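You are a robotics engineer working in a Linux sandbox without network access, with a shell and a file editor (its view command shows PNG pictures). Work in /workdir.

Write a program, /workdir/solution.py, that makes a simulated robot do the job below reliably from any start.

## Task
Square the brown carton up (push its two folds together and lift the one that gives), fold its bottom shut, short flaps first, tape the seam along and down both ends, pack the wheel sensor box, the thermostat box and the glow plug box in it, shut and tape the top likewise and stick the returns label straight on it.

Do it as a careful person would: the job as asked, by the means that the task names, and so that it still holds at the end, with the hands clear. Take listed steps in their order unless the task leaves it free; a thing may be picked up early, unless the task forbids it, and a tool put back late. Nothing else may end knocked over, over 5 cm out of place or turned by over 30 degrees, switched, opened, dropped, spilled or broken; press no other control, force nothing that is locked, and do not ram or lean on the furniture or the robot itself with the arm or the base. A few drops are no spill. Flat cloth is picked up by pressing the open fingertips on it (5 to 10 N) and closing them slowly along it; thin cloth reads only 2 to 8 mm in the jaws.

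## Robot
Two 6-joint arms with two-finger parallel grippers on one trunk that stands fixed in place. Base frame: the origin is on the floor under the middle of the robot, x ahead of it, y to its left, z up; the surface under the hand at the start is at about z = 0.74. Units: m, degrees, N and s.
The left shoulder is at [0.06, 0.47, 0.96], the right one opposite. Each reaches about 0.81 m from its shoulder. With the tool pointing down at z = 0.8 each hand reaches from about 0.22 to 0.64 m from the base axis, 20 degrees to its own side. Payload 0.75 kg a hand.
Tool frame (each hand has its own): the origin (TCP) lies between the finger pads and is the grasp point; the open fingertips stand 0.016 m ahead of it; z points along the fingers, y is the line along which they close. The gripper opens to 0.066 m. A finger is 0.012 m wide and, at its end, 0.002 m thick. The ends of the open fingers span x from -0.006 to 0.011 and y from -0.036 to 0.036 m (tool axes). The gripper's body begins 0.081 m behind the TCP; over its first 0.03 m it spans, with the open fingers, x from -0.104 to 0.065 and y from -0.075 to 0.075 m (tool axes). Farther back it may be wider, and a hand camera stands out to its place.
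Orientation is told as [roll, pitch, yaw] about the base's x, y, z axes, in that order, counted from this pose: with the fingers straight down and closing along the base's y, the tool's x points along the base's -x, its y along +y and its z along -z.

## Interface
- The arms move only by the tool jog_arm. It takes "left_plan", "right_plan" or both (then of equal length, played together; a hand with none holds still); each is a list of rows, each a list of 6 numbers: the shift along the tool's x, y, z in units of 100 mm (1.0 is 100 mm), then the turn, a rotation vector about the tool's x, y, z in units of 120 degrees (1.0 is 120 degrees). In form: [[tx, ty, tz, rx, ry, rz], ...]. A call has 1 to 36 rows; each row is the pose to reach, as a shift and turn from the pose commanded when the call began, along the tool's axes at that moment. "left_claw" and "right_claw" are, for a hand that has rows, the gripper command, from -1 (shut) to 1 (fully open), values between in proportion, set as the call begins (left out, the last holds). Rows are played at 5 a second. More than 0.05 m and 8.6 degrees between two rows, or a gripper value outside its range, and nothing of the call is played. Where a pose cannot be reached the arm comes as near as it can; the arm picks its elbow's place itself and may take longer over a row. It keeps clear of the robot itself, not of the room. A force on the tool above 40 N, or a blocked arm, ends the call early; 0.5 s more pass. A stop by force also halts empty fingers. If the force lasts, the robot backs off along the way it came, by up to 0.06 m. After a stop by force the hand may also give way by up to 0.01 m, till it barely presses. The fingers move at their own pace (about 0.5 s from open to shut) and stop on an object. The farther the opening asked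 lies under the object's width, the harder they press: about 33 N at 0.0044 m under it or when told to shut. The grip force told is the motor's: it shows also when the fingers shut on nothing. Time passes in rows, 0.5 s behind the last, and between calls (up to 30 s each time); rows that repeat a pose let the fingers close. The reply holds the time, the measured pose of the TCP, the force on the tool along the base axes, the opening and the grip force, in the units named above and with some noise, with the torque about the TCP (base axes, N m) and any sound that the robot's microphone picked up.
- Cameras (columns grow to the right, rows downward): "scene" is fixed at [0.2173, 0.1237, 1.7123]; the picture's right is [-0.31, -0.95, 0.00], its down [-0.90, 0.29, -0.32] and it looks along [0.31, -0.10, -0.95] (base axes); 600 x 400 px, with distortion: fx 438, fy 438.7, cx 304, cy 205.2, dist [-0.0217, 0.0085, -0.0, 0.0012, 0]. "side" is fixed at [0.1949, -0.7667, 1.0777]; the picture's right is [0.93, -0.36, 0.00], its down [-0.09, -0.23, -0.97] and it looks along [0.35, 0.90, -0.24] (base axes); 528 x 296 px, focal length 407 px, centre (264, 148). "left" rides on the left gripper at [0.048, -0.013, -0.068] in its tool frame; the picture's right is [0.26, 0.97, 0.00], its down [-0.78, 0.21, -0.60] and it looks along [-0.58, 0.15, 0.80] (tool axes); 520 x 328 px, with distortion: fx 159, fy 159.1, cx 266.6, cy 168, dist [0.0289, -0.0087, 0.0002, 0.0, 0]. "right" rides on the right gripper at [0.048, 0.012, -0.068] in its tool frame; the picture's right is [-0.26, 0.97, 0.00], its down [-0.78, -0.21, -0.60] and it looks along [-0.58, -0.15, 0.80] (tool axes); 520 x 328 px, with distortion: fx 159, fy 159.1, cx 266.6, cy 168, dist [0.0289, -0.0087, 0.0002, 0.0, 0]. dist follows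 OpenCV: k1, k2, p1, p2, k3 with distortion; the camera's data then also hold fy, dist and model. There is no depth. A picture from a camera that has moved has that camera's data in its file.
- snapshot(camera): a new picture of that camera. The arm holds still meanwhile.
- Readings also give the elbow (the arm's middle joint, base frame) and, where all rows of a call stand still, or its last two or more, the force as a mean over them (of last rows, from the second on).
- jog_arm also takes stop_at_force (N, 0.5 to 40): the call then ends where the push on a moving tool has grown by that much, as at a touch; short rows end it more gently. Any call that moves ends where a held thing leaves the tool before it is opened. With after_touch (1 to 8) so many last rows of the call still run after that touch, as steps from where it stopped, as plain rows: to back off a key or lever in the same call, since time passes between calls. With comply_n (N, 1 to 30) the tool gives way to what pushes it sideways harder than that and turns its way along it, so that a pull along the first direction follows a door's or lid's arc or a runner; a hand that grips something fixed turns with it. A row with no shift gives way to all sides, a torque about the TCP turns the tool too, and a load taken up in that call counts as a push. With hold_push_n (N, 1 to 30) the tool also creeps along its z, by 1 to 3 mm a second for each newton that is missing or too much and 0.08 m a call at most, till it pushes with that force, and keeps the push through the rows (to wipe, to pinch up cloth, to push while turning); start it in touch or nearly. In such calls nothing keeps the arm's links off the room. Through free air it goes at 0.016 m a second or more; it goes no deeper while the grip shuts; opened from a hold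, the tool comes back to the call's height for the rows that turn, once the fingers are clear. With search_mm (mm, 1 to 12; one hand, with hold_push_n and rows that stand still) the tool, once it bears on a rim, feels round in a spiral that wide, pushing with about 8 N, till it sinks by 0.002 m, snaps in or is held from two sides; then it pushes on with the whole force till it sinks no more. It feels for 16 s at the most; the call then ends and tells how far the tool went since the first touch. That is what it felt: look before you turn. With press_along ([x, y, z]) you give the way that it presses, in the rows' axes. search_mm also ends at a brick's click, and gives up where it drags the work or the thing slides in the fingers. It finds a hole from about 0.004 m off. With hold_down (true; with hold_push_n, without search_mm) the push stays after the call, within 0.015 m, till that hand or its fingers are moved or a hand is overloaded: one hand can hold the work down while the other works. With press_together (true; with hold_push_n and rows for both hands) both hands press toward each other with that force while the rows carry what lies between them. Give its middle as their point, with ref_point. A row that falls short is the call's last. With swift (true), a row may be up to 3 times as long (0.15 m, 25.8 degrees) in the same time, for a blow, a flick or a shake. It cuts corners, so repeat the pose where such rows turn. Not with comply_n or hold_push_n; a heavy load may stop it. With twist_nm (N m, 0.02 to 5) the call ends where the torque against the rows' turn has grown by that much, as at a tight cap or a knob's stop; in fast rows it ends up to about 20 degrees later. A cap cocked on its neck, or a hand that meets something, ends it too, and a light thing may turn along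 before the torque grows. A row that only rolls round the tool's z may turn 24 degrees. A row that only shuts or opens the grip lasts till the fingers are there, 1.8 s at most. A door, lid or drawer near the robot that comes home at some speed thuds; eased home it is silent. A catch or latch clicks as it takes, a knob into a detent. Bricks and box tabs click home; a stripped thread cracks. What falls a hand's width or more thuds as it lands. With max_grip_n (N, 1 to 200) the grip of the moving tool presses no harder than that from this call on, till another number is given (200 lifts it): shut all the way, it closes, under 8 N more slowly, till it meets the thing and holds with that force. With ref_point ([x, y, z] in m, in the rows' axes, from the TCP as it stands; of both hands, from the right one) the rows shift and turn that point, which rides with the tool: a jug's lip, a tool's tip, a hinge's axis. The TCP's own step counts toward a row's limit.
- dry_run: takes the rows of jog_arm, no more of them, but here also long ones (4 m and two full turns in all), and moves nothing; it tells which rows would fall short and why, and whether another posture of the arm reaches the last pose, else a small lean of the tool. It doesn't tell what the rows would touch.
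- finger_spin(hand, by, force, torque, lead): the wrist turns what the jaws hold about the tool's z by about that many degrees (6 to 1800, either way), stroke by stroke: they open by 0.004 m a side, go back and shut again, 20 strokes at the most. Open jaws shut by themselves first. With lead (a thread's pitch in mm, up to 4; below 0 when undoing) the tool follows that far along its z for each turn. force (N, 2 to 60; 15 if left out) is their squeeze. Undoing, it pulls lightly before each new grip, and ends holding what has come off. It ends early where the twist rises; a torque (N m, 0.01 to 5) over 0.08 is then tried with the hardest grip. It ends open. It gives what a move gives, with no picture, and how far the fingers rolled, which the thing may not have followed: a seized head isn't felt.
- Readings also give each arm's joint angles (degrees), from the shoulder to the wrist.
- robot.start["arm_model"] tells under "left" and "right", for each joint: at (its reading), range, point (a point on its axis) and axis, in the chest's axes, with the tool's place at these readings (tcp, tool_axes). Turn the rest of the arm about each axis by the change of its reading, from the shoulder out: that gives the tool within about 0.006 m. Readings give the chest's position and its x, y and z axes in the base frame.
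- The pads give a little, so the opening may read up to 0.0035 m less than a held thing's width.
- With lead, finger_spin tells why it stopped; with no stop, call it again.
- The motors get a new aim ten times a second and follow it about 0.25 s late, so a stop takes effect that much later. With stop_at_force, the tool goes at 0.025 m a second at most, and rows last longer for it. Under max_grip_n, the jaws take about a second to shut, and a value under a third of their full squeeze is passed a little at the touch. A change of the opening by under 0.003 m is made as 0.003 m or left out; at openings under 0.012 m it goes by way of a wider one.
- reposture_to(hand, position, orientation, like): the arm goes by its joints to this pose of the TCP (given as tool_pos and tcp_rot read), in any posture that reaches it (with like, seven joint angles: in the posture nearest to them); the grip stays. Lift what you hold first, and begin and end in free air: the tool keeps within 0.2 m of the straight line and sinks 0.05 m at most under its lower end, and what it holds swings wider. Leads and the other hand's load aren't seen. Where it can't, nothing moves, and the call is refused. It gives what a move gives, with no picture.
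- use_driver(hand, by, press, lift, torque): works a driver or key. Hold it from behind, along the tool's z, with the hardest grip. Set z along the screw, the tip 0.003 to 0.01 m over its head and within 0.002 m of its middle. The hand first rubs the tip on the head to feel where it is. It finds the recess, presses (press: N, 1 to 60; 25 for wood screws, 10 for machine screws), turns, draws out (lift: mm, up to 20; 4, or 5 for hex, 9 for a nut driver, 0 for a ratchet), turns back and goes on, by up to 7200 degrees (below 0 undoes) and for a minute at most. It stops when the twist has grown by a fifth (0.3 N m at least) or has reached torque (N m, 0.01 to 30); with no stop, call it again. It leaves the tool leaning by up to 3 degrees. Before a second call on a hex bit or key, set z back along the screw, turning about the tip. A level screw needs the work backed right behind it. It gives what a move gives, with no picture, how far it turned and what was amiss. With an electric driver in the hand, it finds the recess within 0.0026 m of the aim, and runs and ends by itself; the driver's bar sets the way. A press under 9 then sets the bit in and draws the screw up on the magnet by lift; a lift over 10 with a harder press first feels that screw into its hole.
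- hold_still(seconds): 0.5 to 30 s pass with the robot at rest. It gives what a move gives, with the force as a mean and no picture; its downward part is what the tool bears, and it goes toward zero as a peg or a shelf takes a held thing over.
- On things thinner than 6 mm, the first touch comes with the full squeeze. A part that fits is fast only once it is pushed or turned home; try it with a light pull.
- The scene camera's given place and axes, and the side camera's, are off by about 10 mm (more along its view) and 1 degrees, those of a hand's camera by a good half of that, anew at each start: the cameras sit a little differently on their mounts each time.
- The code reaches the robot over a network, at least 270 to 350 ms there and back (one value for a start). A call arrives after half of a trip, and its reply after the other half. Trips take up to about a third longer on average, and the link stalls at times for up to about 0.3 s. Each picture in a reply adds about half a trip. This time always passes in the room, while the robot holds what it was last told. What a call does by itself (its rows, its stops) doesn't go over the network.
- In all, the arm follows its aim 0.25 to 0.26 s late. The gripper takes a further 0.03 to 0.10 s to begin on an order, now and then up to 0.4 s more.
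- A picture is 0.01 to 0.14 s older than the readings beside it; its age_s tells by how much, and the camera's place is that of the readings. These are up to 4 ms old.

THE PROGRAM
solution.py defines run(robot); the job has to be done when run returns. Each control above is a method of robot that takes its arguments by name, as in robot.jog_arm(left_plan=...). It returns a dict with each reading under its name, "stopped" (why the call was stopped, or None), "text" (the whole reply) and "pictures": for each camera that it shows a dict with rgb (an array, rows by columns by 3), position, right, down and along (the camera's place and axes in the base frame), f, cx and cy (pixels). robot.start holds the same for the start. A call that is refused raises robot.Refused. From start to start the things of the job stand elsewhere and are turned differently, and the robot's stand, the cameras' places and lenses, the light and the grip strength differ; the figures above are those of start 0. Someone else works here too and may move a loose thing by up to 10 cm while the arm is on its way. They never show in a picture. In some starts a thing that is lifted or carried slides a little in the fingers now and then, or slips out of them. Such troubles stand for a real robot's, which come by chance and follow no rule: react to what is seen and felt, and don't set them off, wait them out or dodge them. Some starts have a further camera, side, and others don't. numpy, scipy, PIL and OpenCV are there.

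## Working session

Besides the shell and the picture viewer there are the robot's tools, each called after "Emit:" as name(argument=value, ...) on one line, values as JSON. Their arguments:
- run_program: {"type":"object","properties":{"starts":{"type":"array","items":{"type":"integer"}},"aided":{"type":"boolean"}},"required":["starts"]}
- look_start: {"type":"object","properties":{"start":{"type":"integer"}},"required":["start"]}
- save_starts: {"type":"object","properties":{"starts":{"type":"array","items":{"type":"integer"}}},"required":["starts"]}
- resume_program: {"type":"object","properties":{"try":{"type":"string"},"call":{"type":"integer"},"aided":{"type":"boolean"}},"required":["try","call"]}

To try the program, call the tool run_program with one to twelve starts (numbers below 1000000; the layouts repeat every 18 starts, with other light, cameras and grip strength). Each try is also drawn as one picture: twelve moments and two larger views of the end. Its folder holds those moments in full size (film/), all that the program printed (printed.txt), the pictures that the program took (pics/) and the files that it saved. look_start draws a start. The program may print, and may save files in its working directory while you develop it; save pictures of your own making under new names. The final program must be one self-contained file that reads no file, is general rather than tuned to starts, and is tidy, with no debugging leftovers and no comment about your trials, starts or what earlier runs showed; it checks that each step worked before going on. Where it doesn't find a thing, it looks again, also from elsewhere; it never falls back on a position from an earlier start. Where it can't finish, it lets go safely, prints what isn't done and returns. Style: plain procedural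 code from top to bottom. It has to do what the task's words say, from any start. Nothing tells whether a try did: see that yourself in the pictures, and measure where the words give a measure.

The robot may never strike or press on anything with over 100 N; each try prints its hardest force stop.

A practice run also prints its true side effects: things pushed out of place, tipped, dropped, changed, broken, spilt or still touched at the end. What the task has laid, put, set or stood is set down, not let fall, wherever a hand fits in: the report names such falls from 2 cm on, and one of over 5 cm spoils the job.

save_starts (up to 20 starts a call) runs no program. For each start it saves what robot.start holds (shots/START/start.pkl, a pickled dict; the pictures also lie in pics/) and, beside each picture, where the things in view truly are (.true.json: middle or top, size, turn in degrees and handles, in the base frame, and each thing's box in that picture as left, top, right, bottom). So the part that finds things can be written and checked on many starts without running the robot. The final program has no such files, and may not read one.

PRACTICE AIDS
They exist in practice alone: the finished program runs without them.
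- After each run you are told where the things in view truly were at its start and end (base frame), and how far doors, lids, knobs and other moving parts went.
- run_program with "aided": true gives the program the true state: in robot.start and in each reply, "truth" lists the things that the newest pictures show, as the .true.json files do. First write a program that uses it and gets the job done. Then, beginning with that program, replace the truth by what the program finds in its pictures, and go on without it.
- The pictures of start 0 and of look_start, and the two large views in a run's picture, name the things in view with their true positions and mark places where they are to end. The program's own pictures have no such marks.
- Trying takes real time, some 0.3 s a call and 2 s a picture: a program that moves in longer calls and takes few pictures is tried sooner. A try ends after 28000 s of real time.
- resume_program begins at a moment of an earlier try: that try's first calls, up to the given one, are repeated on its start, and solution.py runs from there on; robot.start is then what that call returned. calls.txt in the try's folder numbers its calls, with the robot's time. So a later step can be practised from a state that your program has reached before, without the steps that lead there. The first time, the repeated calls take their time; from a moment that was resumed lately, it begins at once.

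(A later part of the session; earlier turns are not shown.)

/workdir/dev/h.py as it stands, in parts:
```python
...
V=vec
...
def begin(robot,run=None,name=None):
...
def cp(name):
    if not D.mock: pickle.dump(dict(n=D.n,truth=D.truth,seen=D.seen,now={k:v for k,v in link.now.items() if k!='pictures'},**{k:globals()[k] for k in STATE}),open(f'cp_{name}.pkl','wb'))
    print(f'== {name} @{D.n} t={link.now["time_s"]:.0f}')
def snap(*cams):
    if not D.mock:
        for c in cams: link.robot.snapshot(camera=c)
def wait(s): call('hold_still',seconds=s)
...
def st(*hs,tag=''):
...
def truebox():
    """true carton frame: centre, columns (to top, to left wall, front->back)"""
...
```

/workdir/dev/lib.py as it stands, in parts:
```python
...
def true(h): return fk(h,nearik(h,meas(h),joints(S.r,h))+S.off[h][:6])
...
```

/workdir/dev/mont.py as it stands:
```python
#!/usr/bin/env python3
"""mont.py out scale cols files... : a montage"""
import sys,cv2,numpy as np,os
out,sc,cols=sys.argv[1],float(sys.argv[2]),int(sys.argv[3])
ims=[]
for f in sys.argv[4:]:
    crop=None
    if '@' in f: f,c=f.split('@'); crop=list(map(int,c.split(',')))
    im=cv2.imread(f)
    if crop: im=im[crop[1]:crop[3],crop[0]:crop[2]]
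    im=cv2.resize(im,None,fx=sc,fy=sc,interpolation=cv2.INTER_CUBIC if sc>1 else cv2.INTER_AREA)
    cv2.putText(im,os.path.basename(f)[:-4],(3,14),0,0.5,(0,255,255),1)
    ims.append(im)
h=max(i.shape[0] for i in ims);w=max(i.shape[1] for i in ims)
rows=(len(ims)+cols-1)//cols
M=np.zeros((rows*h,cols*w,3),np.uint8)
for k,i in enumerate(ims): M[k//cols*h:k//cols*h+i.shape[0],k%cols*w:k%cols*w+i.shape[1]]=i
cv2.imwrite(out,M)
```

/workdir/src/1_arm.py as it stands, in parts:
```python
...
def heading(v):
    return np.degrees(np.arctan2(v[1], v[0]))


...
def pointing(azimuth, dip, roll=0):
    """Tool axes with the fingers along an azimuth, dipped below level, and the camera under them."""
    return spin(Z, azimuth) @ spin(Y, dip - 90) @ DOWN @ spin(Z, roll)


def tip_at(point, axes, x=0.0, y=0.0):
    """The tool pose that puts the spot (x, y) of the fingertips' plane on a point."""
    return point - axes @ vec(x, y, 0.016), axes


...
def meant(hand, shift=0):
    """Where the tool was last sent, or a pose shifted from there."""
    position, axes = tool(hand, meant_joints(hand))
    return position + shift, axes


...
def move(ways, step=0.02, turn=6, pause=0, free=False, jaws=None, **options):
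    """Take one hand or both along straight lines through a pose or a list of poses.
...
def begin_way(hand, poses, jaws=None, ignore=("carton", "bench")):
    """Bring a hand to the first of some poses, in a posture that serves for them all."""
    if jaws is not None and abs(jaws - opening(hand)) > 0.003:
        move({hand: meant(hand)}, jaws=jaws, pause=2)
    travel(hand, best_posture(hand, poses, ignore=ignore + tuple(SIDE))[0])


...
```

Emit:
resume_program(try="025_start0", call=19, aided=true)

```text
start 0: the program ran to its end; ended at 180 s after 37 calls; force stops 0; side effects: none; picture: runs/026_start0/film.png
truly, at the start (base frame, m): brown carton middle [0.48, 0.065, 0.742], turned -90.0 degrees; wheel sensor box middle [0.374, 0.247, 0.758], turned -176.0 degrees; brown carton inside top [0.435, 0.065, 0.828], turned -90.0 degrees; thermostat box middle [0.511, 0.342, 0.76], turned -53.0 degrees; glow plug box middle [0.623, 0.282, 0.754], turned 59.0 degrees; returns label middle [0.405, -0.33, 0.815], turned -90.0 degrees; brown carton back bottom flap middle [0.386, -0.105, 0.752], turned to 0.0 degrees (shut 90.0, open 0.0); brown carton right bottom flap middle [0.39, -0.14, 0.745], turned to -0.0 degrees (shut 90.0, open 0.0); brown carton front bottom flap middle [0.386, 0.065, 0.742], turned to 0.0 degrees (shut 90.0, open 0.0); brown carton back wall middle [0.48, -0.105, 0.752], turned to 178.0 degrees (shut 90.0, open 0.0); brown carton left bottom flap middle [0.39, 0.1, 0.749], turned to 0.0 degrees (shut 90.0, open 0.0); brown carton left wall middle [0.48, 0.1, 0.749], turned to 2.0 degrees (shut 90.0, open 0.0); brown carton back top flap middle [0.574, -0.105, 0.752], turned to 0.0 degrees (shut 90.0, open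 0.0); brown carton right top flap middle [0.57, -0.14, 0.745], turned to -0.0 degrees (shut 90.0, open 0.0); brown carton front top flap middle [0.574, 0.065, 0.742], turned to 0.0 degrees (shut 90.0, open 0.0); brown carton left top flap middle [0.57, 0.1, 0.749], turned to 0.0 degrees (shut 90.0, open 0.0)
truly, at the end (base frame, m): brown carton middle [0.319, 0.001, 0.876], turned -90.0 degrees; wheel sensor box middle [0.373, 0.264, 0.758], turned -176.0 degrees; brown carton inside top [0.406, 0.002, 0.921], turned -90.0 degrees; thermostat box middle [0.511, 0.342, 0.76], turned -53.0 degrees; glow plug box middle [0.623, 0.288, 0.754], turned 59.0 degrees; returns label middle [0.405, -0.33, 0.815], turned -90.0 degrees; brown carton right bottom flap middle [0.407, -0.081, 0.936], turned to 72.6 degrees (shut 90.0, open 0.0); brown carton left bottom flap middle [0.405, 0.081, 0.937], turned to 72.0 degrees (shut 90.0, open 0.0); brown carton right wall middle [0.407, -0.122, 0.876], turned to 88.7 degrees (shut 90.0, open 0.0); brown carton left wall middle [0.405, 0.122, 0.876], turned to 88.7 degrees (shut 90.0, open 0.0); brown carton front bottom flap middle [0.319, 0.001, 0.97], turned to 0.0 degrees (shut 90.0, open 0.0); brown carton back bottom flap middle [0.493, -0.001, 0.97], turned to -0.4 degrees (shut 90.0, open 0.0); brown carton back wall middle [0.493, -0.001, 0.876], turned to 91.3 degrees (shut 90.0, open 0.0); brown carton right top flap middle [0.407, -0.122, 0.787], turned to 0.0 degrees (shut 90.0, open 0.0); brown carton left top flap middle [0.405, 0.121, 0.787], turned to 1.4 degrees (shut 90.0, open 0.0); brown carton back top flap middle [0.492, -0.001, 0.783], turned to 1.6 degrees (shut 90.0, open 0.0)
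truly, parts that move: brown carton back bottom flap turns from 90 (shut) to 0 (open) degrees: 0 at the start, -0.4 to 0 on the way, -0.4 at the end; brown carton right bottom flap turns from 90 (shut) to 0 (open) degrees: -0 at the start, -0 to 136 on the way, 72.6 at the end; brown carton front bottom flap turns from 90 (shut) to 0 (open) degrees: 0 at the start, -0.4 to 0 on the way, 0 at the end; brown carton back wall turns from 90 (shut) to 0 (open) degrees: 178 at the start, 46.6 to 178 on the way, 91.3 at the end; brown carton left bottom flap turns from 90 (shut) to 0 (open) degrees: 0 at the start, -0.3 to 134.5 on the way, 72 at the end; brown carton left wall turns from 90 (shut) to 0 (open) degrees: 2 at the start, 2 to 133.4 on the way, 88.7 at the end; brown carton back top flap turns from 90 (shut) to 0 (open) degrees: 0 at the start, -1.5 to 1.6 on the way, 1.6 at the end; brown carton right top flap turns from 90 (shut) to 0 (open) degrees: -0 at the start, -0 to -0 on the way, 0 at the end
[0.491  0.0886 0.8288] [[ 1.   -0.01  0.  ]
 [ 0.01  1.    0.  ]
 [-0.    0.    1.  ]]
brown carton [-0.      0.0004 -0.0868] [0.24, 0.101, 0.004]
brown carton inside [-0.4919 -0.0836 -0.8288] [0.228, 0.158]
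brown carton right bottom flap [-0.0892 -0.1207  0.0002] None
brown carton front bottom flap [-0.094   0.0004 -0.0868] None
brown carton right wall [ 0.0008 -0.1216  0.0002] None
brown carton back bottom flap [-0.094  -0.0006  0.0872] None
brown carton left bottom flap [-0.0898  0.1203  0.0002] None
brown carton right top flap [ 0.0908 -0.1215 -0.0008] None
brown carton back wall [-0.     -0.0006  0.0862] None
brown carton left wall [0.0002 0.1214 0.0002] None
brown carton back top flap [ 0.094  -0.0005  0.0872] None
[28] l:e=(-1,1,-0) F=(-4,4,4) o=40.0 r:e=(-1,-0,0) F=(-2,-8,4) o=40.0 C=(491,89,742) y-89 t0 w=90 b:1/2/0/-0 t:1/0/?/-1
[29] l:e=(-1,1,-1) F=(-3,2,4) o=2.6 r:e=(1,1,-1) F=(-0,-3,2) o=2.9 C=(491,91,742) y-90 t0 w=90 b:-0/0/0/-0 t:1/0/1/?
[31] l:e=(-0,2,-1) F=(-12,9,-5) o=2.6 r:e=(-1,-2,-0) F=(-11,-9,-5) o=2.6 C=(318,0,888) y-90 t90 w=90 b:1/1/0/-0 t:1/0/?/-1
[33] l:e=(1,1,-0) F=(12,-11,4) o=2.6 r:e=(1,-2,-0) F=(12,12,3) o=2.6 C=(319,0,877) y-90 t90 w=90 b:1/1/0/-0 t:1/0/?/-1
[34] l:e=(1,1,-0) F=(11,-9,2) o=29.6 r:e=(0,-2,-1) F=(-1,-1,-4) o=29.6 C=(319,0,876) y-90 t90 w=89 b:0/1/0/-0 t:1/0/?/-1
[37] C=(319,0,876) y-90 t90 w=89 b:0/1/0/-0 t:1/0/1/?
== up @37 t=122
[44]30 l:e=(3,4,1) F=(-5,8,1) o=0.0 C=(319,1,876) y-90 t90 w=89 b:24/25/0/-0 t:1/0/?/-1
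[45] C=(318,1,876) y-90 t90 w=89 b:9/9/0/-0 t:1/0/1/?
[46]60 l:e=(4,4,2) F=(-5,10,2) o=0.0 C=(319,1,876) y-90 t90 w=89 b:53/53/0/-0 t:1/0/?/-1
[47] C=(315,1,876) y-89 t90 w=89 b:25/25/0/-0 t:1/0/?/-1
[48]90 l:e=(2,1,5) F=(-4,8,3) o=0.0 C=(320,1,876) y-90 t90 w=89 b:86/87/0/-0 t:1/0/?/2
[49] C=(316,1,876) y-89 t90 w=89 b:44/44/0/-0 t:1/0/?/0
[50]105 l:e=(-1,-2,5) F=(1,-2,6) o=0.0 C=(318,1,876) y-90 t90 w=89 b:102/103/0/-0 t:1/0/?/1
[51] C=(318,0,876) y-90 t90 w=89 b:53/54/0/-0 t:1/0/?/1
[52]120 l:e=(-1,-4,3) F=(2,-2,5) o=0.0 C=(319,1,876) y-90 t90 w=89 b:120/120/0/-0 t:1/0/1/?
[53] C=(319,1,876) y-90 t90 w=89 b:63/63/0/-0 t:1/0/?/2
[54]135 l:e=(-3,-4,4) F=(-0,-4,6) o=0.0 C=(319,1,876) y-90 t90 w=89 b:135/136/0/-0 t:1/0/?/2
[55] C=(319,1,876) y-90 t90 w=89 b:72/73/0/-0 t:1/0/?/2
```

```bash
cd /workdir
cp solution.py dev/e_roll.py; python dev/mont.py v/a.png 1.3 2 runs/026_start0/s*_side.png
```

```text
(no output)
```

View /workdir/v/a.png

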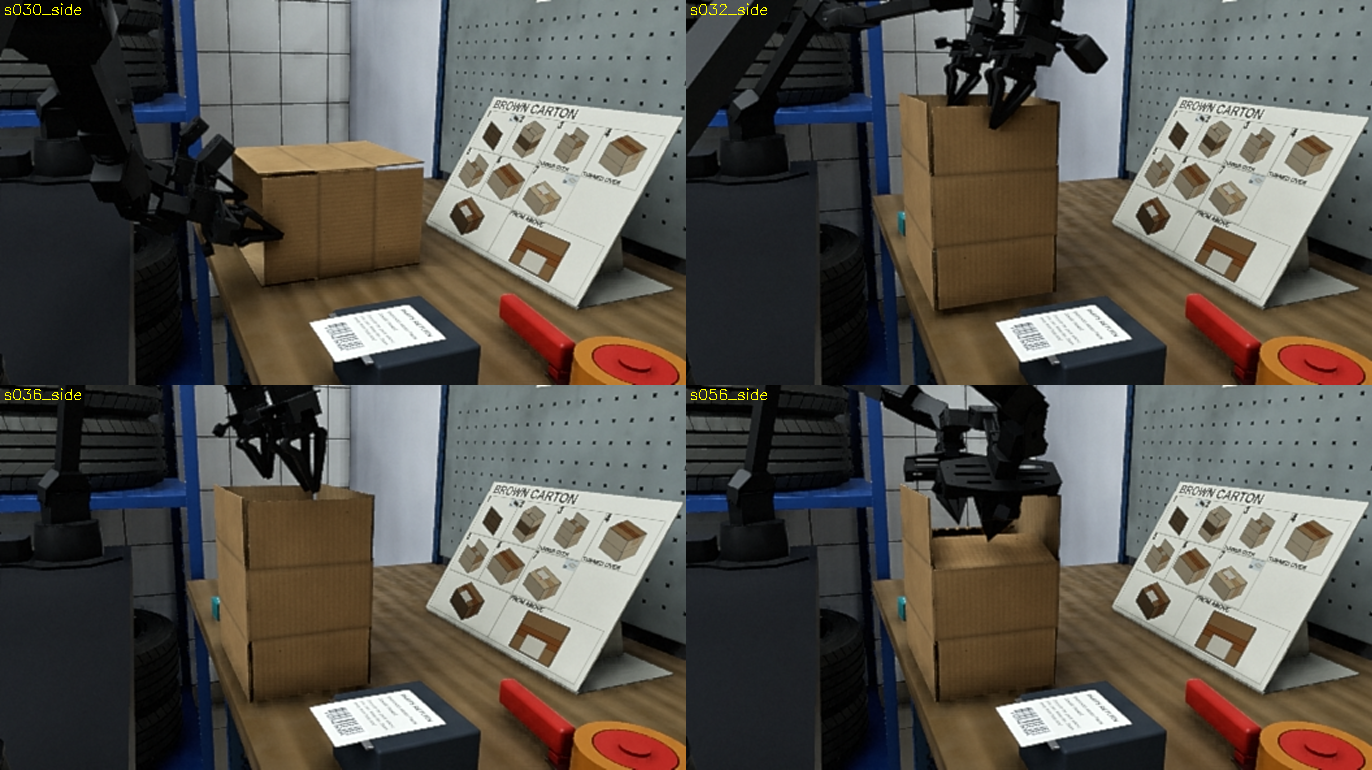

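```bash
cd /workdir && cat > solution.py <<'E'
import sys; sys.path.insert(0,'/workdir/dev')
from e1 import *
def two(ps): return {k:[p[k] for p in ps] for k in SIDE}
def run(robot):
    begin(robot,'026_start0','up')
    c,A=truebox()
    obstacles['carton']=(c,A,V(.137,.125,.09))
    def fl(a,off=0):
        o={}
        for k,s in SIDE.items():
            d=A[:,1]*s;R=pointing(heading(-d),np.interp(a,(0,135),(45,60)));f=Z*cos(a)-d*sin(a);n=d*cos(a)+Z*sin(a)
            o[k]=tip_at(c+Z*.0465+d*.1215+f*.06+n*(.005+off),R)
        return o
    for k in SIDE: begin_way(k,two([fl(0,.025),fl(60),fl(135)])[k],0)
    last=0
    for s in(3,7,20,30):
        move(two([fl(t) for t in np.arange(last,136,5)]));wait(s);st('left',tag=s)
        last=65
        move(two([fl(t) for t in np.arange(135,last-1,-10)]));st()
    wait(30);st()
    move({k:meant(k,V(0,s*.05,.1)) for k,s in SIDE.items()},free=True)
    cp('short')
    def lg(a,off=0):
        o={}
        for k,s in SIDE.items():
            d=A[:,2]*-s;R=pointing(heading(-A[:,1]*s),45);f=Z*cos(a)-d*sin(a);n=d*cos(a)+Z*sin(a)
            o[k]=tip_at(c+Z*.0505+d*.087+f*.07+n*(.008+off),R)
        return o
    for k in SIDE: begin_way(k,two([lg(0,.02),lg(45),lg(90)])[k],0)
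    last=0
    for s in(1,9,20,30,30,30):
        move(two([lg(t) for t in np.arange(last,91,5)]));wait(s);st(*SIDE,tag=s)
        last=40
        move(two([lg(t) for t in np.arange(90,last-1,-10)]));st()
    snap('side','scene')
E
python dev/mock.py 2>&1 | tail; ls runs/*/ | grep -i -E "gun|right.png" | head -40
```

```text
MOCK [34] other arm left -0.002
MOCK [34] other arm right -0.002
MOCK [32] other arm left -0.001
MOCK [32] other arm right -0.001
MOCK [34] other arm left -0.002
MOCK [34] other arm right -0.002
MOCK [32] other arm left -0.001
MOCK [32] other arm right -0.001
MOCK [34] other arm left -0.002
MOCK [34] other arm right -0.002
s003_right_gun.pkl
s003_right_gun.png
s005_right_gun.pkl
s005_right_gun.png
s007_right_gun.pkl
s007_right_gun.png
s009_right_gun.pkl
s009_right_gun.png
s011_right_gun.pkl
s011_right_gun.png
s013_right_gun.pkl
s013_right_gun.png
s015_right_gun.pkl
s015_right_gun.png
s003_right_gun.pkl
s003_right_gun.png
s005_right_gun.pkl
s005_right_gun.png
s007_right_gun.pkl
s007_right_gun.png
s009_right_gun.pkl
s009_right_gun.png
s011_right_gun.pkl
s011_right_gun.png
s013_right_gun.pkl
s013_right_gun.png
s015_right_gun.pkl
s015_right_gun.png
s020_right.png
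s024_right.png
s036_right.png
s037_right.png
s039_right.png
s041_right.png
s043_right.png
s045_right.png
s047_right.png
s049_right.png
s051_right.png
s053_right.png
```

Emit:
resume_program(try="026_start0", call=37, aided=true)

```text
start 0: the program ran to its end; ended at 433 s after 43 calls; force stops 0; side effects: none; picture: runs/027_start0/film.png
truly, at the start (base frame, m): brown carton middle [0.48, 0.065, 0.742], turned -90.0 degrees; wheel sensor box middle [0.374, 0.247, 0.758], turned -176.0 degrees; brown carton inside top [0.435, 0.065, 0.828], turned -90.0 degrees; thermostat box middle [0.511, 0.342, 0.76], turned -53.0 degrees; glow plug box middle [0.623, 0.282, 0.754], turned 59.0 degrees; returns label middle [0.405, -0.33, 0.815], turned -90.0 degrees; brown carton back bottom flap middle [0.386, -0.105, 0.752], turned to 0.0 degrees (shut 90.0, open 0.0); brown carton right bottom flap middle [0.39, -0.14, 0.745], turned to -0.0 degrees (shut 90.0, open 0.0); brown carton front bottom flap middle [0.386, 0.065, 0.742], turned to 0.0 degrees (shut 90.0, open 0.0); brown carton back wall middle [0.48, -0.105, 0.752], turned to 178.0 degrees (shut 90.0, open 0.0); brown carton left bottom flap middle [0.39, 0.1, 0.749], turned to 0.0 degrees (shut 90.0, open 0.0); brown carton left wall middle [0.48, 0.1, 0.749], turned to 2.0 degrees (shut 90.0, open 0.0); brown carton back top flap middle [0.574, -0.105, 0.752], turned to 0.0 degrees (shut 90.0, open 0.0); brown carton right top flap middle [0.57, -0.14, 0.745], turned to -0.0 degrees (shut 90.0, open 0.0); brown carton front top flap middle [0.574, 0.065, 0.742], turned to 0.0 degrees (shut 90.0, open 0.0); brown carton left top flap middle [0.57, 0.1, 0.749], turned to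 0.0 degrees (shut 90.0, open 0.0)
truly, at the end (base frame, m): brown carton middle [0.317, 0.013, 0.876], turned -101.0 degrees; wheel sensor box middle [0.373, 0.264, 0.758], turned -176.0 degrees; brown carton inside top [0.402, -0.004, 0.921], turned -101.0 degrees; thermostat box middle [0.511, 0.342, 0.76], turned -53.0 degrees; glow plug box middle [0.623, 0.288, 0.754], turned 59.0 degrees; returns label middle [0.405, -0.33, 0.815], turned -90.0 degrees; brown carton back bottom flap middle [0.453, -0.021, 0.954], turned to 51.0 degrees (shut 90.0, open 0.0); brown carton front bottom flap middle [0.35, 0.007, 0.955], turned to 49.5 degrees (shut 90.0, open 0.0); brown carton left bottom flap middle [0.416, 0.07, 0.924], turned to 88.8 degrees (shut 90.0, open 0.0); brown carton right bottom flap middle [0.388, -0.085, 0.924], turned to 88.9 degrees (shut 90.0, open 0.0); brown carton back wall middle [0.486, -0.027, 0.876], turned to 92.2 degrees (shut 90.0, open 0.0); brown carton left wall middle [0.426, 0.112, 0.876], turned to 87.8 degrees (shut 90.0, open 0.0); brown carton right wall middle [0.378, -0.127, 0.876], turned to 87.8 degrees (shut 90.0, open 0.0); brown carton back top flap middle [0.486, -0.027, 0.783], turned to 0.3 degrees (shut 90.0, open 0.0); brown carton front top flap middle [0.318, 0.013, 0.783], turned to 1.2 degrees (shut 90.0, open 0.0); brown carton right top flap middle [0.378, -0.127, 0.787], turned to 0.0 degrees (shut 90.0, open 0.0)
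truly, parts that move: brown carton back bottom flap turns from 90 (shut) to 0 (open) degrees: 0 at the start, -0.4 to 87 on the way, 51 at the end; brown carton right bottom flap turns from 90 (shut) to 0 (open) degrees: -0 at the start, -0 to 136.9 on the way, 88.9 at the end; brown carton front bottom flap turns from 90 (shut) to 0 (open) degrees: 0 at the start, 0 to 84.2 on the way, 49.5 at the end; brown carton back wall turns from 90 (shut) to 0 (open) degrees: 178 at the start, 90.1 to 178 on the way, 92.2 at the end; brown carton left bottom flap turns from 90 (shut) to 0 (open) degrees: 0 at the start, -0.3 to 136.8 on the way, 88.8 at the end; brown carton left wall turns from 90 (shut) to 0 (open) degrees: 2 at the start, 2 to 89.9 on the way, 87.8 at the end; brown carton back top flap turns from 90 (shut) to 0 (open) degrees: 0 at the start, -1.3 to 0.5 on the way, 0.3 at the end; brown carton right top flap turns from 90 (shut) to 0 (open) degrees: -0 at the start, -0 to -0 on the way, 0 at the end
[45]3 l:e=(-2,-3,4) F=(0,-2,4) o=0.0 C=(319,1,876) y-90 t90 w=89 b:135/136/0/-0 t:1/0/1/-1
[46] C=(319,1,876) y-90 t90 w=89 b:79/80/0/-0 t:1/0/1/-1
[48]7 l:e=(-1,-4,3) F=(1,-3,3) o=0.0 C=(319,1,876) y-90 t90 w=89 b:136/137/0/-0 t:1/0/1/-1
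[49] C=(319,1,876) y-90 t90 w=89 b:82/83/0/-0 t:1/0/1/-1
[51]20 l:e=(-2,-3,2) F=(-1,-1,4) o=0.0 C=(320,1,876) y-90 t90 w=89 b:137/136/0/-0 t:1/0/0/-0
[52] C=(320,1,876) y-90 t90 w=89 b:83/83/0/-0 t:1/0/0/-0
[54]30 l:e=(-1,-3,2) F=(1,-2,4) o=0.0 C=(320,1,876) y-90 t90 w=89 b:136/137/0/-0 t:1/0/0/-0
[55] C=(320,1,876) y-90 t90 w=89 b:83/83/0/-0 t:1/0/0/-0
[56] C=(320,1,876) y-90 t90 w=89 b:83/83/0/-0 t:1/0/0/-0
== short @57 t=265
[62]1 l:e=(-2,-4,8) F=(1,-4,7) o=0.0 r:e=(2,-1,5) F=(-1,-2,6) o=0.0 C=(320,10,876) y-102 t90 w=90 b:90/90/83/87 t:1/0/2/-1
[63] C=(321,10,876) y-102 t90 w=89 b:87/88/45/48 t:1/0/1/0
[65]9 l:e=(-1,-4,8) F=(1,-2,7) o=0.0 r:e=(4,-1,6) F=(2,-0,6) o=0.0 C=(317,9,876) y-102 t90 w=90 b:90/90/84/86 t:1/0/1/0
[66] C=(318,10,876) y-102 t90 w=89 b:88/88/49/50 t:1/0/1/1
[68]20 l:e=(-2,-4,8) F=(-1,-3,7) o=0.0 r:e=(2,-0,5) F=(2,1,6) o=0.0 C=(316,11,876) y-101 t90 w=89 b:90/90/83/87 t:1/0/2/-0
[69] C=(317,12,876) y-101 t90 w=88 b:89/89/49/51 t:1/0/1/1
[71]30 l:e=(-2,-4,7) F=(-2,-3,6) o=0.0 r:e=(2,-1,5) F=(2,1,6) o=0.0 C=(317,12,876) y-101 t90 w=88 b:90/90/84/87 t:1/0/1/1
[72] C=(317,13,876) y-101 t90 w=88 b:89/89/50/51 t:1/0/1/1
[74]30 l:e=(-2,-4,8) F=(-0,-2,6) o=0.0 r:e=(2,0,5) F=(4,2,6) o=0.0 C=(317,13,876) y-101 t90 w=88 b:90/90/84/86 t:1/0/2/0
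[75] C=(317,13,876) y-101 t90 w=88 b:89/89/50/51 t:1/0/1/0
[77]30 l:e=(-2,-4,7) F=(-1,-2,6) o=0.0 r:e=(3,-0,6) F=(2,-1,7) o=0.0 C=(317,13,876) y-101 t90 w=88 b:90/90/84/86 t:1/0/1/0
[78] C=(317,13,876) y-101 t90 w=88 b:89/89/50/51 t:1/0/1/0
```

```bash
cd /workdir && ls runs/*/*gun.png; python dev/mont.py v/a.png 1.0 3 $(ls runs/*/*gun.png | tail -7)
```

```text
runs/003_start0/s003_right_gun.png
runs/003_start0/s005_right_gun.png
runs/003_start0/s007_right_gun.png
runs/003_start0/s009_right_gun.png
runs/003_start0/s011_right_gun.png
runs/003_start0/s013_right_gun.png
runs/003_start0/s015_right_gun.png
runs/004_start0/s003_right_gun.png
runs/004_start0/s005_right_gun.png
runs/004_start0/s007_right_gun.png
runs/004_start0/s009_right_gun.png
runs/004_start0/s011_right_gun.png
runs/004_start0/s013_right_gun.png
runs/004_start0/s015_right_gun.png
```

View /workdir/v/a.png

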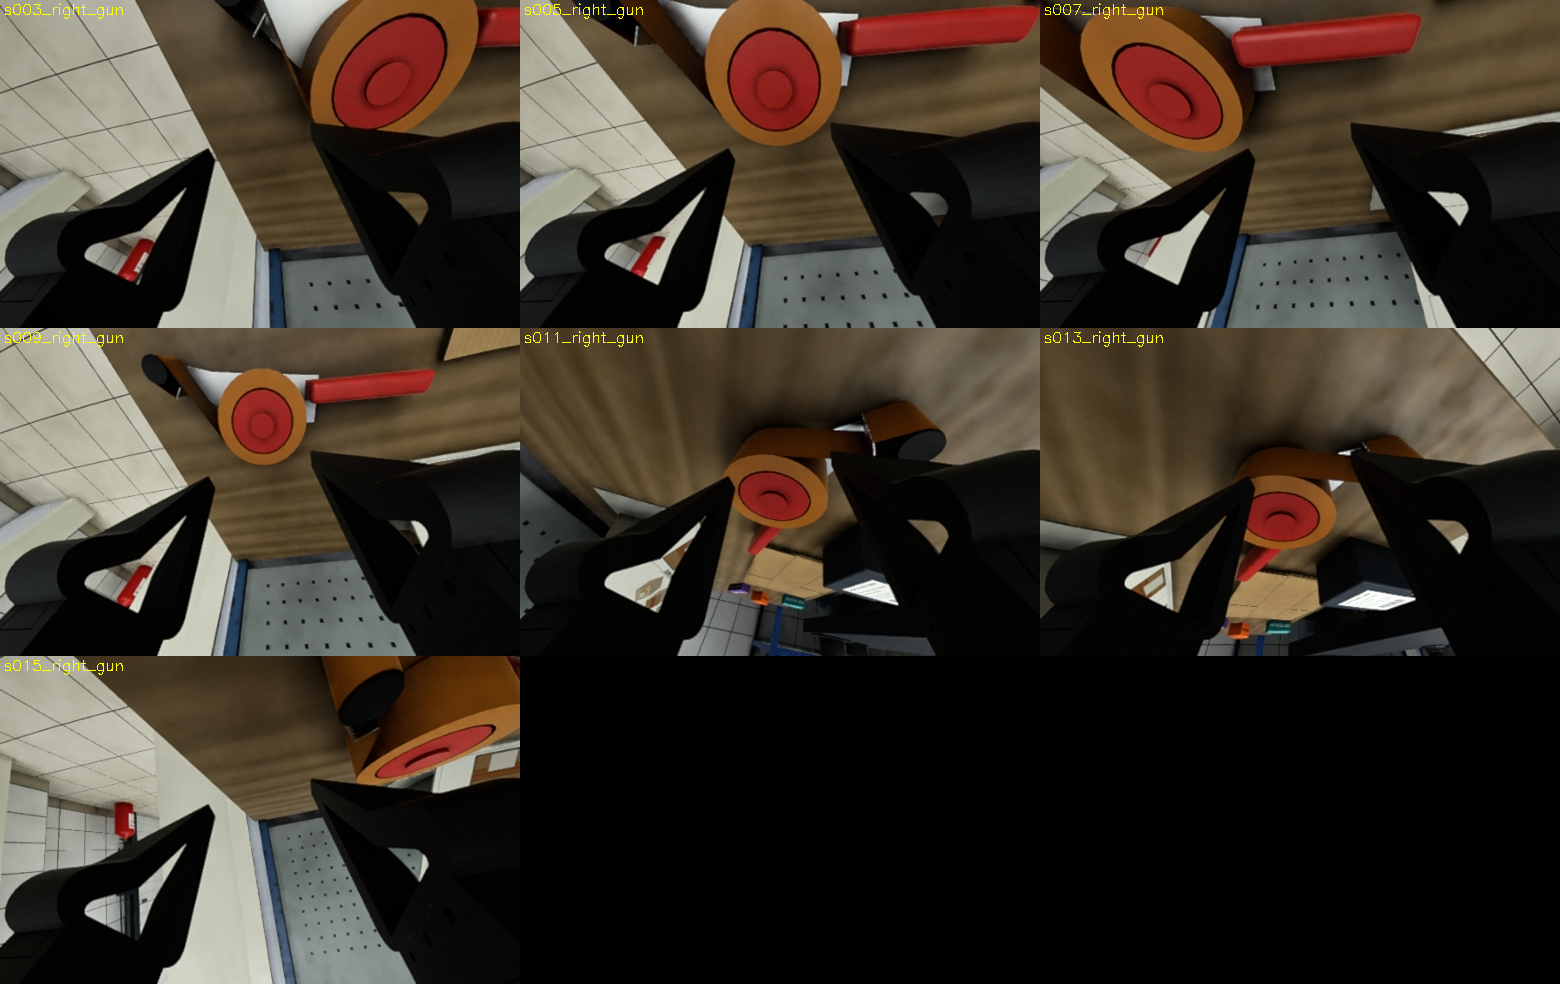

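```bash
cd /workdir
cp solution.py dev/e_flaps.py; python dev/mont.py v/a.png 3.5 2 runs/004_start0/s009_right_gun.png@125,10,325,150 runs/004_start0/s011_right_gun.png@250,50,450,190 runs/004_start0/s015_right_gun.png@300,0,500,140 runs/003_start0/s003_right_gun.png@100,0,300,140
```

```text
(no output)
```

View /workdir/v/a.png

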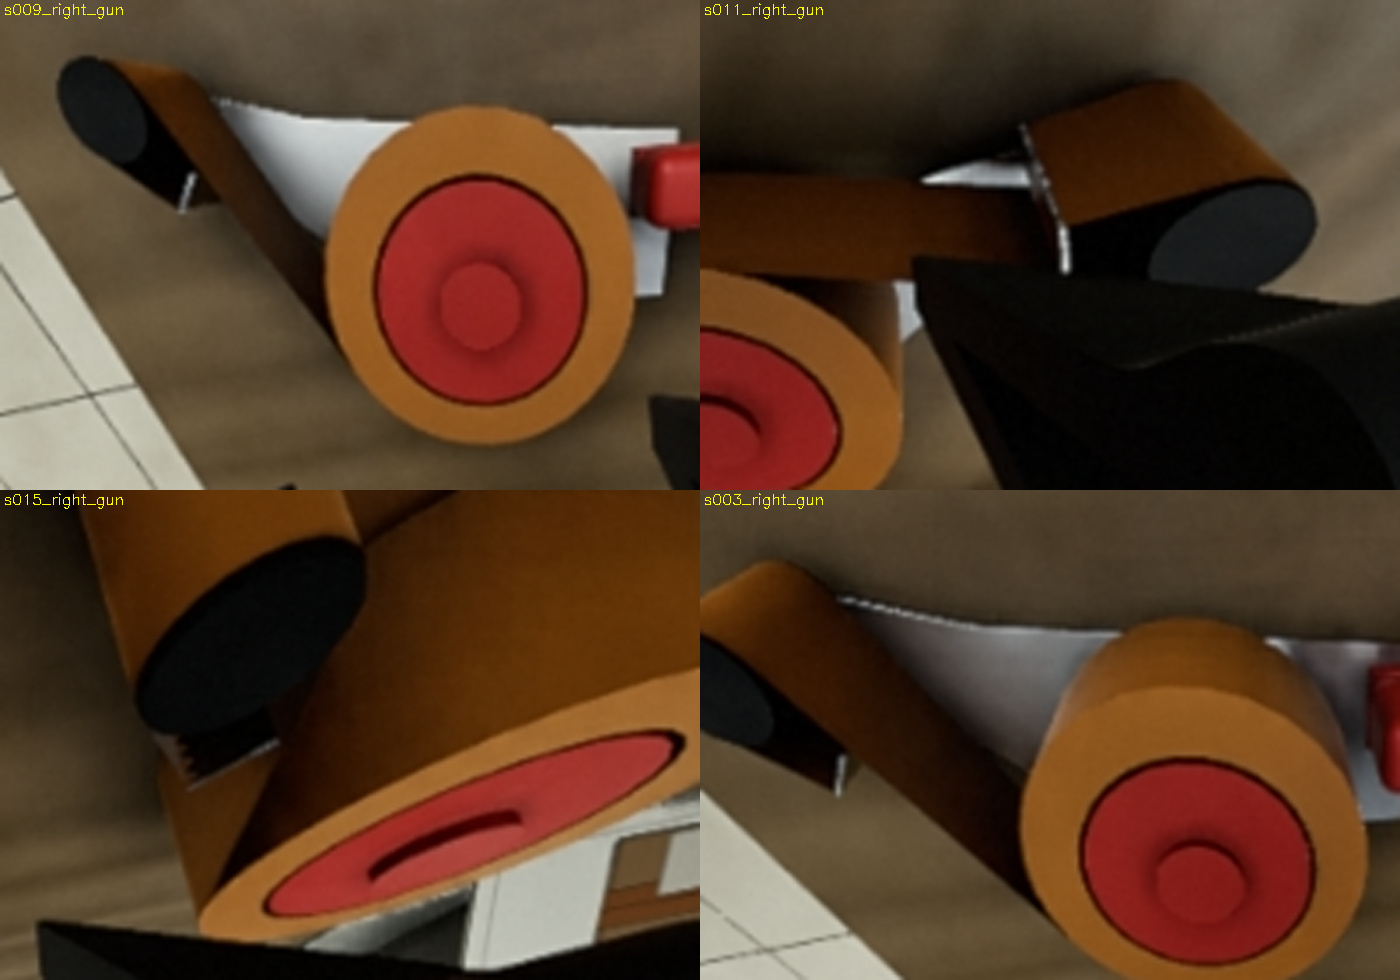

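```bash
cd /workdir && python - <<'E'
import pickle,json,glob
d=pickle.load(open('runs/004_start0/s009_right_gun.pkl','rb'))
print(d.keys())
for k,v in d.items():
    if k!='truth': print(k,str(v)[:600])
for t in d['truth']:
    if 'carton' not in t['name']: print(t)
for f in glob.glob('shots/0/pics/*.true.json'):
    j=json.load(open(f))
    for t in (j if isinstance(j,list) else j.get('things',j)):
        if 'carton' not in t['name']: print(f[-20:],t)
E
cat dev/camfit.py dev/joff.py; grep -n -A12 "^def ray\|^def project\|^def topview\|^def truepic" dev/lib.py | head -80
```

```text
dict_keys(['pic', 'truth', 'r', 'cmd'])
pic {'position': array([ 0.5816, -0.4263,  0.9964]), 'right': array([0.257, 0.966, 0.027]), 'down': array([ 0.7506, -0.2172,  0.6241]), 'along': array([ 0.6088, -0.14  , -0.7809]), 'f': 159.0, 'cx': 266.6, 'cy': 168.0, 'fy': 159.1, 'dist': array([ 0.0289, -0.0087,  0.0002,  0.    ,  0.    ]), 'model': 'radial', 'age_s': 0.087, 'rgb': array([[[179, 177, 159],
        [181, 177, 161],
        [149, 146, 131],
        ...,
        [145, 118,  75],
        [143, 116,  74],
        [144, 117,  74]],

       [[180, 178, 159],
        [183, 180, 163],
        [173, 170, 153],
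        ...,
        [145, 1
r {'stopped': None, 'text': "time_s: 13.6\nleft_tool_pos: [0.3529, 0.4983, 0.9984]\nleft_tcp_rot: [-0.2, 0.1, 0.0]\nleft_contact_force: [6.1, 0.6, 1.2]\nleft_moment: [0.05, -0.16, 0.0]\nleft_opening: 0.0661\nleft_finger_force: 0.1\nleft_joint angles: [-5.6, -10.8, 0.0, 113.8, 0.2, 77.1, -5.7]\nleft_elbow: [0.062, 0.4699, 1.266]\nright_tool_pos: [0.633, -0.4388, 0.9296]\nright_tcp_rot: [0.9, -2.4, -0.1]\nright_contact_force: [2.1, 1.4, -3.2]\nright_moment: [0.02, -0.2, -0.03]\nright_opening: 0.0661\nright_finger_force: 0.1\nright_joint angles: [2.8, 49.2, 0.0, 37.4, 0.8, 91.1, 2.9]\nright_elbow: 
cmd {'left': (array([0.35, 0.5 , 1.  ]), array([[-1.00000000e+00, -5.55655242e-19,  3.11781966e-18],
       [-2.78621875e-19,  1.00000000e+00, -6.86802823e-19],
       [ 4.06333934e-19, -9.30458757e-20, -1.00000000e+00]])), 'right': (array([ 0.63374394, -0.442     ,  0.95644224]), array([[-9.96194698e-01, -9.68915120e-18,  8.71557427e-02],
       [ 3.06183419e-19,  1.00000000e+00, -9.89568091e-19],
       [-8.71557427e-02,  1.70652871e-18, -9.96194698e-01]]))}
{'name': 'wheel sensor box', 'centre': [0.374, 0.247, 0.758], 'size': [0.095, 0.052, 0.036], 'yaw': -176.0, 'tilt': 0, 'foot_top_z': [0.74, 0.776]}
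{'name': 'thermostat box', 'centre': [0.511, 0.342, 0.76], 'size': [0.075, 0.055, 0.04], 'yaw': -53.0, 'tilt': 0, 'foot_top_z': [0.74, 0.78]}
{'name': 'glow plug box', 'centre': [0.623, 0.282, 0.754], 'size': [0.11, 0.046, 0.028], 'yaw': 59.0, 'tilt': 0, 'foot_top_z': [0.74, 0.768]}
{'name': 'returns label', 'centre': [0.405, -0.33, 0.815], 'size': [0.076, 0.114, 0.0], 'yaw': -90.0, 'tilt': 0, 'foot_top_z': [0.814, 0.816]}
{'name': 'red tape gun', 'centre': [0.626, -0.404, 0.769], 'size': [0.307, 0.125, 0.058], 'yaw': -98.0, 'tilt': 0, 'foot_top_z': [0.74, 0.798], 'handles': [[0.621, -0.309, 0.769]]}
{'name': 'label feeder', 'centre': [0.431, -0.33, 0.777], 'size': [0.12, 0.118, 0.075], 'yaw': -90.0, 'tilt': 0, 'foot_top_z': [0.74, 0.815]}
s/000_side.true.json {'name': 'wheel sensor box', 'centre': [0.374, 0.247, 0.758], 'size': [0.095, 0.052, 0.036], 'yaw': -176.0, 'tilt': 0, 'foot_top_z': [0.74, 0.776], 'box': [164, 161, 205, 184]}
s/000_side.true.json {'name': 'thermostat box', 'centre': [0.511, 0.342, 0.76], 'size': [0.075, 0.055, 0.04], 'yaw': -53.0, 'tilt': 0, 'foot_top_z': [0.74, 0.78], 'box': [210, 148, 241, 168]}
s/000_side.true.json {'name': 'glow plug box', 'centre': [0.623, 0.282, 0.754], 'size': [0.11, 0.046, 0.028], 'yaw': 59.0, 'tilt': 0, 'foot_top_z': [0.74, 0.768], 'box': [257, 152, 279, 172]}
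s/000_side.true.json {'name': 'returns label', 'centre': [0.405, -0.33, 0.815], 'size': [0.076, 0.114, 0.0], 'yaw': -90.0, 'tilt': 0, 'foot_top_z': [0.814, 0.816], 'box': [238, 235, 343, 278]}
/000_scene.true.json {'name': 'wheel sensor box', 'centre': [0.374, 0.247, 0.758], 'size': [0.095, 0.052, 0.036], 'yaw': -176.0, 'tilt': 0, 'foot_top_z': [0.74, 0.776], 'box': [204, 272, 243, 324]}
/000_scene.true.json {'name': 'thermostat box', 'centre': [0.511, 0.342, 0.76], 'size': [0.075, 0.055, 0.04], 'yaw': -53.0, 'tilt': 0, 'foot_top_z': [0.74, 0.78], 'box': [148, 229, 188, 273]}
/000_scene.true.json {'name': 'glow plug box', 'centre': [0.623, 0.282, 0.754], 'size': [0.11, 0.046, 0.028], 'yaw': 59.0, 'tilt': 0, 'foot_top_z': [0.74, 0.768], 'box': [156, 183, 209, 214]}
/000_scene.true.json {'name': 'returns label', 'centre': [0.405, -0.33, 0.815], 'size': [0.076, 0.114, 0.0], 'yaw': -90.0, 'tilt': 0, 'foot_top_z': [0.814, 0.816], 'box': [448, 172, 501, 217]}
/000_right.true.json {'name': 'wheel sensor box', 'centre': [0.374, 0.247, 0.758], 'size': [0.095, 0.052, 0.036], 'yaw': -176.0, 'tilt': 0, 'foot_top_z': [0.74, 0.776], 'box': [425, 1, 512, 92]}
/000_right.true.json {'name': 'thermostat box', 'centre': [0.511, 0.342, 0.76], 'size': [0.075, 0.055, 0.04], 'yaw': -53.0, 'tilt': 0, 'foot_top_z': [0.74, 0.78], 'box': [450, 97, 527, 133]}
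/000_right.true.json {'name': 'glow plug box', 'centre': [0.623, 0.282, 0.754], 'size': [0.11, 0.046, 0.028], 'yaw': 59.0, 'tilt': 0, 'foot_top_z': [0.74, 0.768]}
/000_right.true.json {'name': 'returns label', 'centre': [0.405, -0.33, 0.815], 'size': [0.076, 0.114, 0.0], 'yaw': -90.0, 'tilt': 0, 'foot_top_z': [0.814, 0.816], 'box': [95, 117, 168, 173]}
s/000_left.true.json {'name': 'wheel sensor box', 'centre': [0.374, 0.247, 0.758], 'size': [0.095, 0.052, 0.036], 'yaw': -176.0, 'tilt': 0, 'foot_top_z': [0.74, 0.776], 'box': [152, -10, 208, 44]}
s/000_left.true.json {'name': 'thermostat box', 'centre': [0.511, 0.342, 0.76], 'size': [0.075, 0.055, 0.04], 'yaw': -53.0, 'tilt': 0, 'foot_top_z': [0.74, 0.78], 'box': [208, 95, 262, 144]}
s/000_left.true.json {'name': 'glow plug box', 'centre': [0.623, 0.282, 0.754], 'size': [0.11, 0.046, 0.028], 'yaw': 59.0, 'tilt': 0, 'foot_top_z': [0.74, 0.768], 'box': [191, 148, 226, 183]}
s/000_left.true.json {'name': 'returns label', 'centre': [0.405, -0.33, 0.815], 'size': [0.076, 0.114, 0.0], 'yaw': -90.0, 'tilt': 0, 'foot_top_z': [0.814, 0.816]}
import sys; sys.path.insert(0,'/workdir/dev')
from lib import *
from scipy.optimize import least_squares
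from scipy.ndimage import map_coordinates
def moved(pic,x):
    R=Rot.from_rotvec(x[3:]).as_matrix();q=dict(pic)
    q['position']=pic['position']+x[:3]
    for k in('right','down','along'): q[k]=R@pic[k]
    return q
def poly(P): P=np.array(P,float); return [(P[i],P[(i+1)%len(P)]) for i in range(len(P))]
def boxsil(t,cam):
    R=rot(Z,t['yaw']);c=V(*t['centre']);s=V(*t['size'])/2;l=R.T@(cam-c);out=[]
    for k in range(3):
        i,j=(k+1)%3,(k+2)%3
        for a in(1,-1):
            for b in(1,-1):
                if (a*l[i]>s[i])!=(b*l[j]>s[j]):
                    p=np.zeros(3);p[i]=a*s[i];p[j]=b*s[j];d=np.eye(3)[k]*s[k]
                    out.append((c+R@(p-d),c+R@(p+d)))
    return out
def model(T,cam):
    E=[]
    E+=[(V(.344,-.222,.753),V(.344,.012,.753)),(V(.616,-.222,.753),V(.616,.012,.753)),(V(.344,-.222,.753),V(.43,-.222,.753)),(V(.53,-.222,.753),V(.616,-.222,.753)),(V(.43,-.225,.753),V(.53,-.225,.753))]
    E+=[(V(.344,.1,.743),V(.344,.182,.743)),(V(.612,.018,.753),V(.612,.182,.747)),(V(.344,.182,.747),V(.43,.182,.747)),(V(.53,.182,.747),V(.616,.182,.747)),(V(.43,.185,.747),V(.53,.185,.747))]
    for n in('wheel sensor box','thermostat box','glow plug box'): E+=boxsil(T[n],cam)
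    E+=poly([(.348,-.368,.815),(.348,-.292,.815),(.462,-.292,.815),(.462,-.368,.815)])
    E+=[(V(.7525,-.25,.741),V(.7525,.17,.741))]
    return E
def samples(E,ds=.008):
    P=[];D=[]
    for a,b in E:
        n=max(2,int(np.linalg.norm(b-a)/ds))
        for t in (np.arange(n)+.5)/n: P.append(a+(b-a)*t);D.append(unit(b-a))
    return np.array(P),np.array(D)
def fit(pic,E,mask=None,x0=None,Ws=(14,10,6,4,3,3)):
    lab=cv2.GaussianBlur(cv2.cvtColor(pic['rgb'],cv2.COLOR_RGB2LAB).astype(np.float32),(0,0),.8)
    P,D=samples(E);x=np.zeros(6) if x0 is None else x0;H,W=lab.shape[:2]
    for w in Ws:
        c=moved(pic,x);uv=project(c,P);t=project(c,P+D*.001)-uv;n=t[:,::-1]*[1,-1];n/=np.linalg.norm(n,axis=1)[:,None]
        ok=((P-c['position'])@c['along']>.03)&(uv[:,0]>3)&(uv[:,0]<W-4)&(uv[:,1]>3)&(uv[:,1]<H-4)
        s=np.arange(-w,w+.1,.5);pts=uv[:,None]+n[:,None]*s[None,:,None]
        prof=np.stack([map_coordinates(lab[...,k],[pts[...,1],pts[...,0]],order=1,mode='nearest') for k in range(3)],-1)
        g=np.linalg.norm(np.gradient(prof,axis=1)*[1,2,2],axis=2)
        if mask is not None:
            m=map_coordinates(mask.astype(np.uint8),[pts[...,1],pts[...,0]],order=0,mode='nearest')>0
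            ok&=~m[:,len(s)//2];g[m]=0
        k=g.argmax(1);ok&=g.max(1)>2
        tgt=uv+n*s[k][:,None]
        f=lambda x:np.r_[((project(moved(pic,x),P[ok])-tgt[ok])*n[ok]).sum(1),x[:3]/.02,x[3:]/.1]
        r=least_squares(f,x,loss='cauchy',f_scale=max(.7,w/5),x_scale=.01);x=r.x
    cov=np.linalg.inv(r.jac.T@r.jac)
    return x,np.mean(np.abs(r.fun[:-6])<1),np.sqrt(np.diag(cov))
def draw(pic,E,im=None,col=(0,255,0),sc=1):
    if im is None: im=cv2.resize(pic['rgb'][:,:,::-1],None,fx=sc,fy=sc,interpolation=cv2.INTER_CUBIC)
    P,_=samples(E,.004);P=P[(P-pic['position'])@pic['along']>.03]
    for u,v in (project(pic,P)+.5)*sc-.5:
        if 0<=u<im.shape[1]-1 and 0<=v<im.shape[0]-1: im[int(round(v)),int(round(u))]=col
    return im
if __name__=='__main__':
    import glob
    for run in sys.argv[1:]:
        T={}
        for f in glob.glob(f'runs/{run}/s*.pkl'):
            for t in pickle.load(open(f,'rb'))['truth']: T[t['name']]=t
        d=pickle.load(open(glob.glob(f'runs/{run}/s*scene.pkl')[0],'rb'))
        x,g,sd=fit(d['pic'],model(T,d['pic']['position']));print(run,'scene',(x[:3]*1000).round(1),np.degrees(x[3:]).round(2),round(g,2))
        out={};ims=[]
        for h in SIDE:
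            ds=[pickle.load(open(f,'rb')) for f in sorted(glob.glob(f'runs/{run}/s*_{h}.pkl'))]
            mask=cv2.dilate((np.percentile([d['pic']['rgb'].max(2) for d in ds],85,axis=0)<60).astype(np.uint8),np.ones((9,9)))>0
            out[h]=[]
            for d in ds:
                pic=d['pic'];E=model(T,pic['position'])
                R=ori(d['r'][h+'_tcp_rot'])
                x,g,sd=max((fit(pic,E,mask,np.r_[0,0,0,R[:,2]*a]) for a in(0,.06,-.06)),key=lambda t:t[1])
                out[h].append((d['r'],{k:v for k,v in pic.items() if k!='rgb'},x,g,sd))
                ims.append(draw(moved(pic,x),E,draw(pic,E,col=(0,0,255))))
        pickle.dump(out,open(f'runs/{run}/camfit.pk','wb'))
        cv2.imwrite('v/a.png',np.vstack([np.hstack(ims[i:i+3]) for i in (0,3,16,19)]))
import sys; sys.path.insert(0,'/workdir/dev')
from camfit import *
for run in sys.argv[1:]:
    D=pickle.load(open(f'runs/{run}/camfit.pk','rb'))
    for h in SIDE:
        def res(z):
            o=[]
            for r,pic,x,g,sd in D[h]:
                q=joints(r,h);p0,R0=fk(h,q);p,R=fk(h,q+z[:6])
                c=p+R@(R0.T@(pic['position']-p0)+z[6:9]/1000);A=R@Rot.from_rotvec(np.radians(z[9:])).as_matrix()@R0.T
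                o+=[(c-pic['position']-x[:3])/(sd[:3]+.0007),(Rot.from_matrix(A).as_rotvec()-x[3:])/(sd[3:]+.002)]
            return np.r_[np.concatenate(o),z[:6]/3,z[6:9]/6,z[9:]/.6]
        r=least_squares(res,np.zeros(12),loss='cauchy')
        print(run,h,list(r.x.round(2)),np.sqrt(np.diag(np.linalg.inv(r.jac.T@r.jac))).round(2))
158:def ray(pic,uv):
159-    K=np.array([[pic['f'],0,pic['cx']],[0,pic.get('fy',pic['f']),pic['cy']],[0,0,1]])
160-    uv=np.asarray(uv,float)
161-    n=cv2.undistortPoints(uv.reshape(-1,1,2),K,np.asarray(pic.get('dist',np.zeros(5)),float)).reshape(uv.shape)
162-    return n[...,:1]*pic['right']+n[...,1:]*pic['down']+pic['along']
163-def onplane(pic,uv,z):
164-    d=ray(pic,uv); return pic['position']+d*((z-pic['position'][2])/d[...,2:])
165:def project(pic,P):
166-    d=np.asarray(P,float)-pic['position'];z=d@pic['along']
167-    x=d@pic['right']/z;y=d@pic['down']/z
168-    k1,k2,p1,p2,k3=pic.get('dist',np.zeros(5));r=np.minimum(x*x+y*y,5);g=1+k1*r+k2*r*r
169-    return np.stack([(x*g+2*p1*x*y+p2*(r+2*x*x))*pic['f']+pic['cx'],(y*g+p1*(r+2*y*y)+2*p2*x*y)*pic.get('fy',pic['f'])+pic['cy']],-1)
170:def topview(pic,z,x0,x1,y0,y1,res,grid=0.02):
171-    xs=np.arange(x1,x0,-res);ys=np.arange(y1,y0,-res)
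172-    P=np.stack(np.broadcast_arrays(xs[:,None],ys[None],z),-1)
173-    uv=project(pic,P).astype(np.float32)
174-    im=cv2.remap(pic['rgb'],uv[...,0],uv[...,1],cv2.INTER_CUBIC)[:,:,::-1].copy()
175-    if grid:
176-        for x in np.arange(np.ceil(x0/grid),x1/grid)*grid:
177-            r=int(round((x1-x)/res));cv2.putText(im,f'{x:.2f}',(0,r),0,.35,(0,255,255),1)
178-            for y in np.arange(np.ceil(y0/grid),y1/grid)*grid:
179-                c=int(round((y1-y)/res));cv2.circle(im,(c,r),1,(0,255,255),-1);cv2.putText(im,f'{y:.2f}',(c-14,10),0,.3,(0,255,255),1)
180-    return im
181-def tip(p,R,y=0.,x=0.):
182-    """pose that puts the fingertip (at tool y) at p"""
--
203:def truepic(h,pic,r=None):
204-    z=S.off[h];r=r or S.r;m=(V(*r[h+'_tool_pos']),ori(r[h+'_tcp_rot']));p0,R0=m;p,R=fk(h,nearik(h,m,joints(r,h))+z[:6]);q=dict(pic)
205-    q['position']=p+R@(R0.T@(pic['position']-p0)+z[6:9]/1000);A=R@Rot.from_rotvec(np.radians(z[9:])).as_matrix()@R0.T
206-    for k in('right','down','along'): q[k]=A@pic[k]
207-    return q
208-def begin(robot,run=None,n=None):
209-    S.load={};S.q={};S.s={};S.off=OFF0
210-    if run:
211-        resume(robot,run,n)
212-        st=[l for l in S.log if 'q' in l][-1];S.q,S.s,S.load=dict(st['q']),dict(st['s']),dict(st['load'])
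213-    else:
214-        init(robot)
215-        for h in SIDE: jump(h,V(.35,.3*SIDE[h],1.0),aim(0,90))
```

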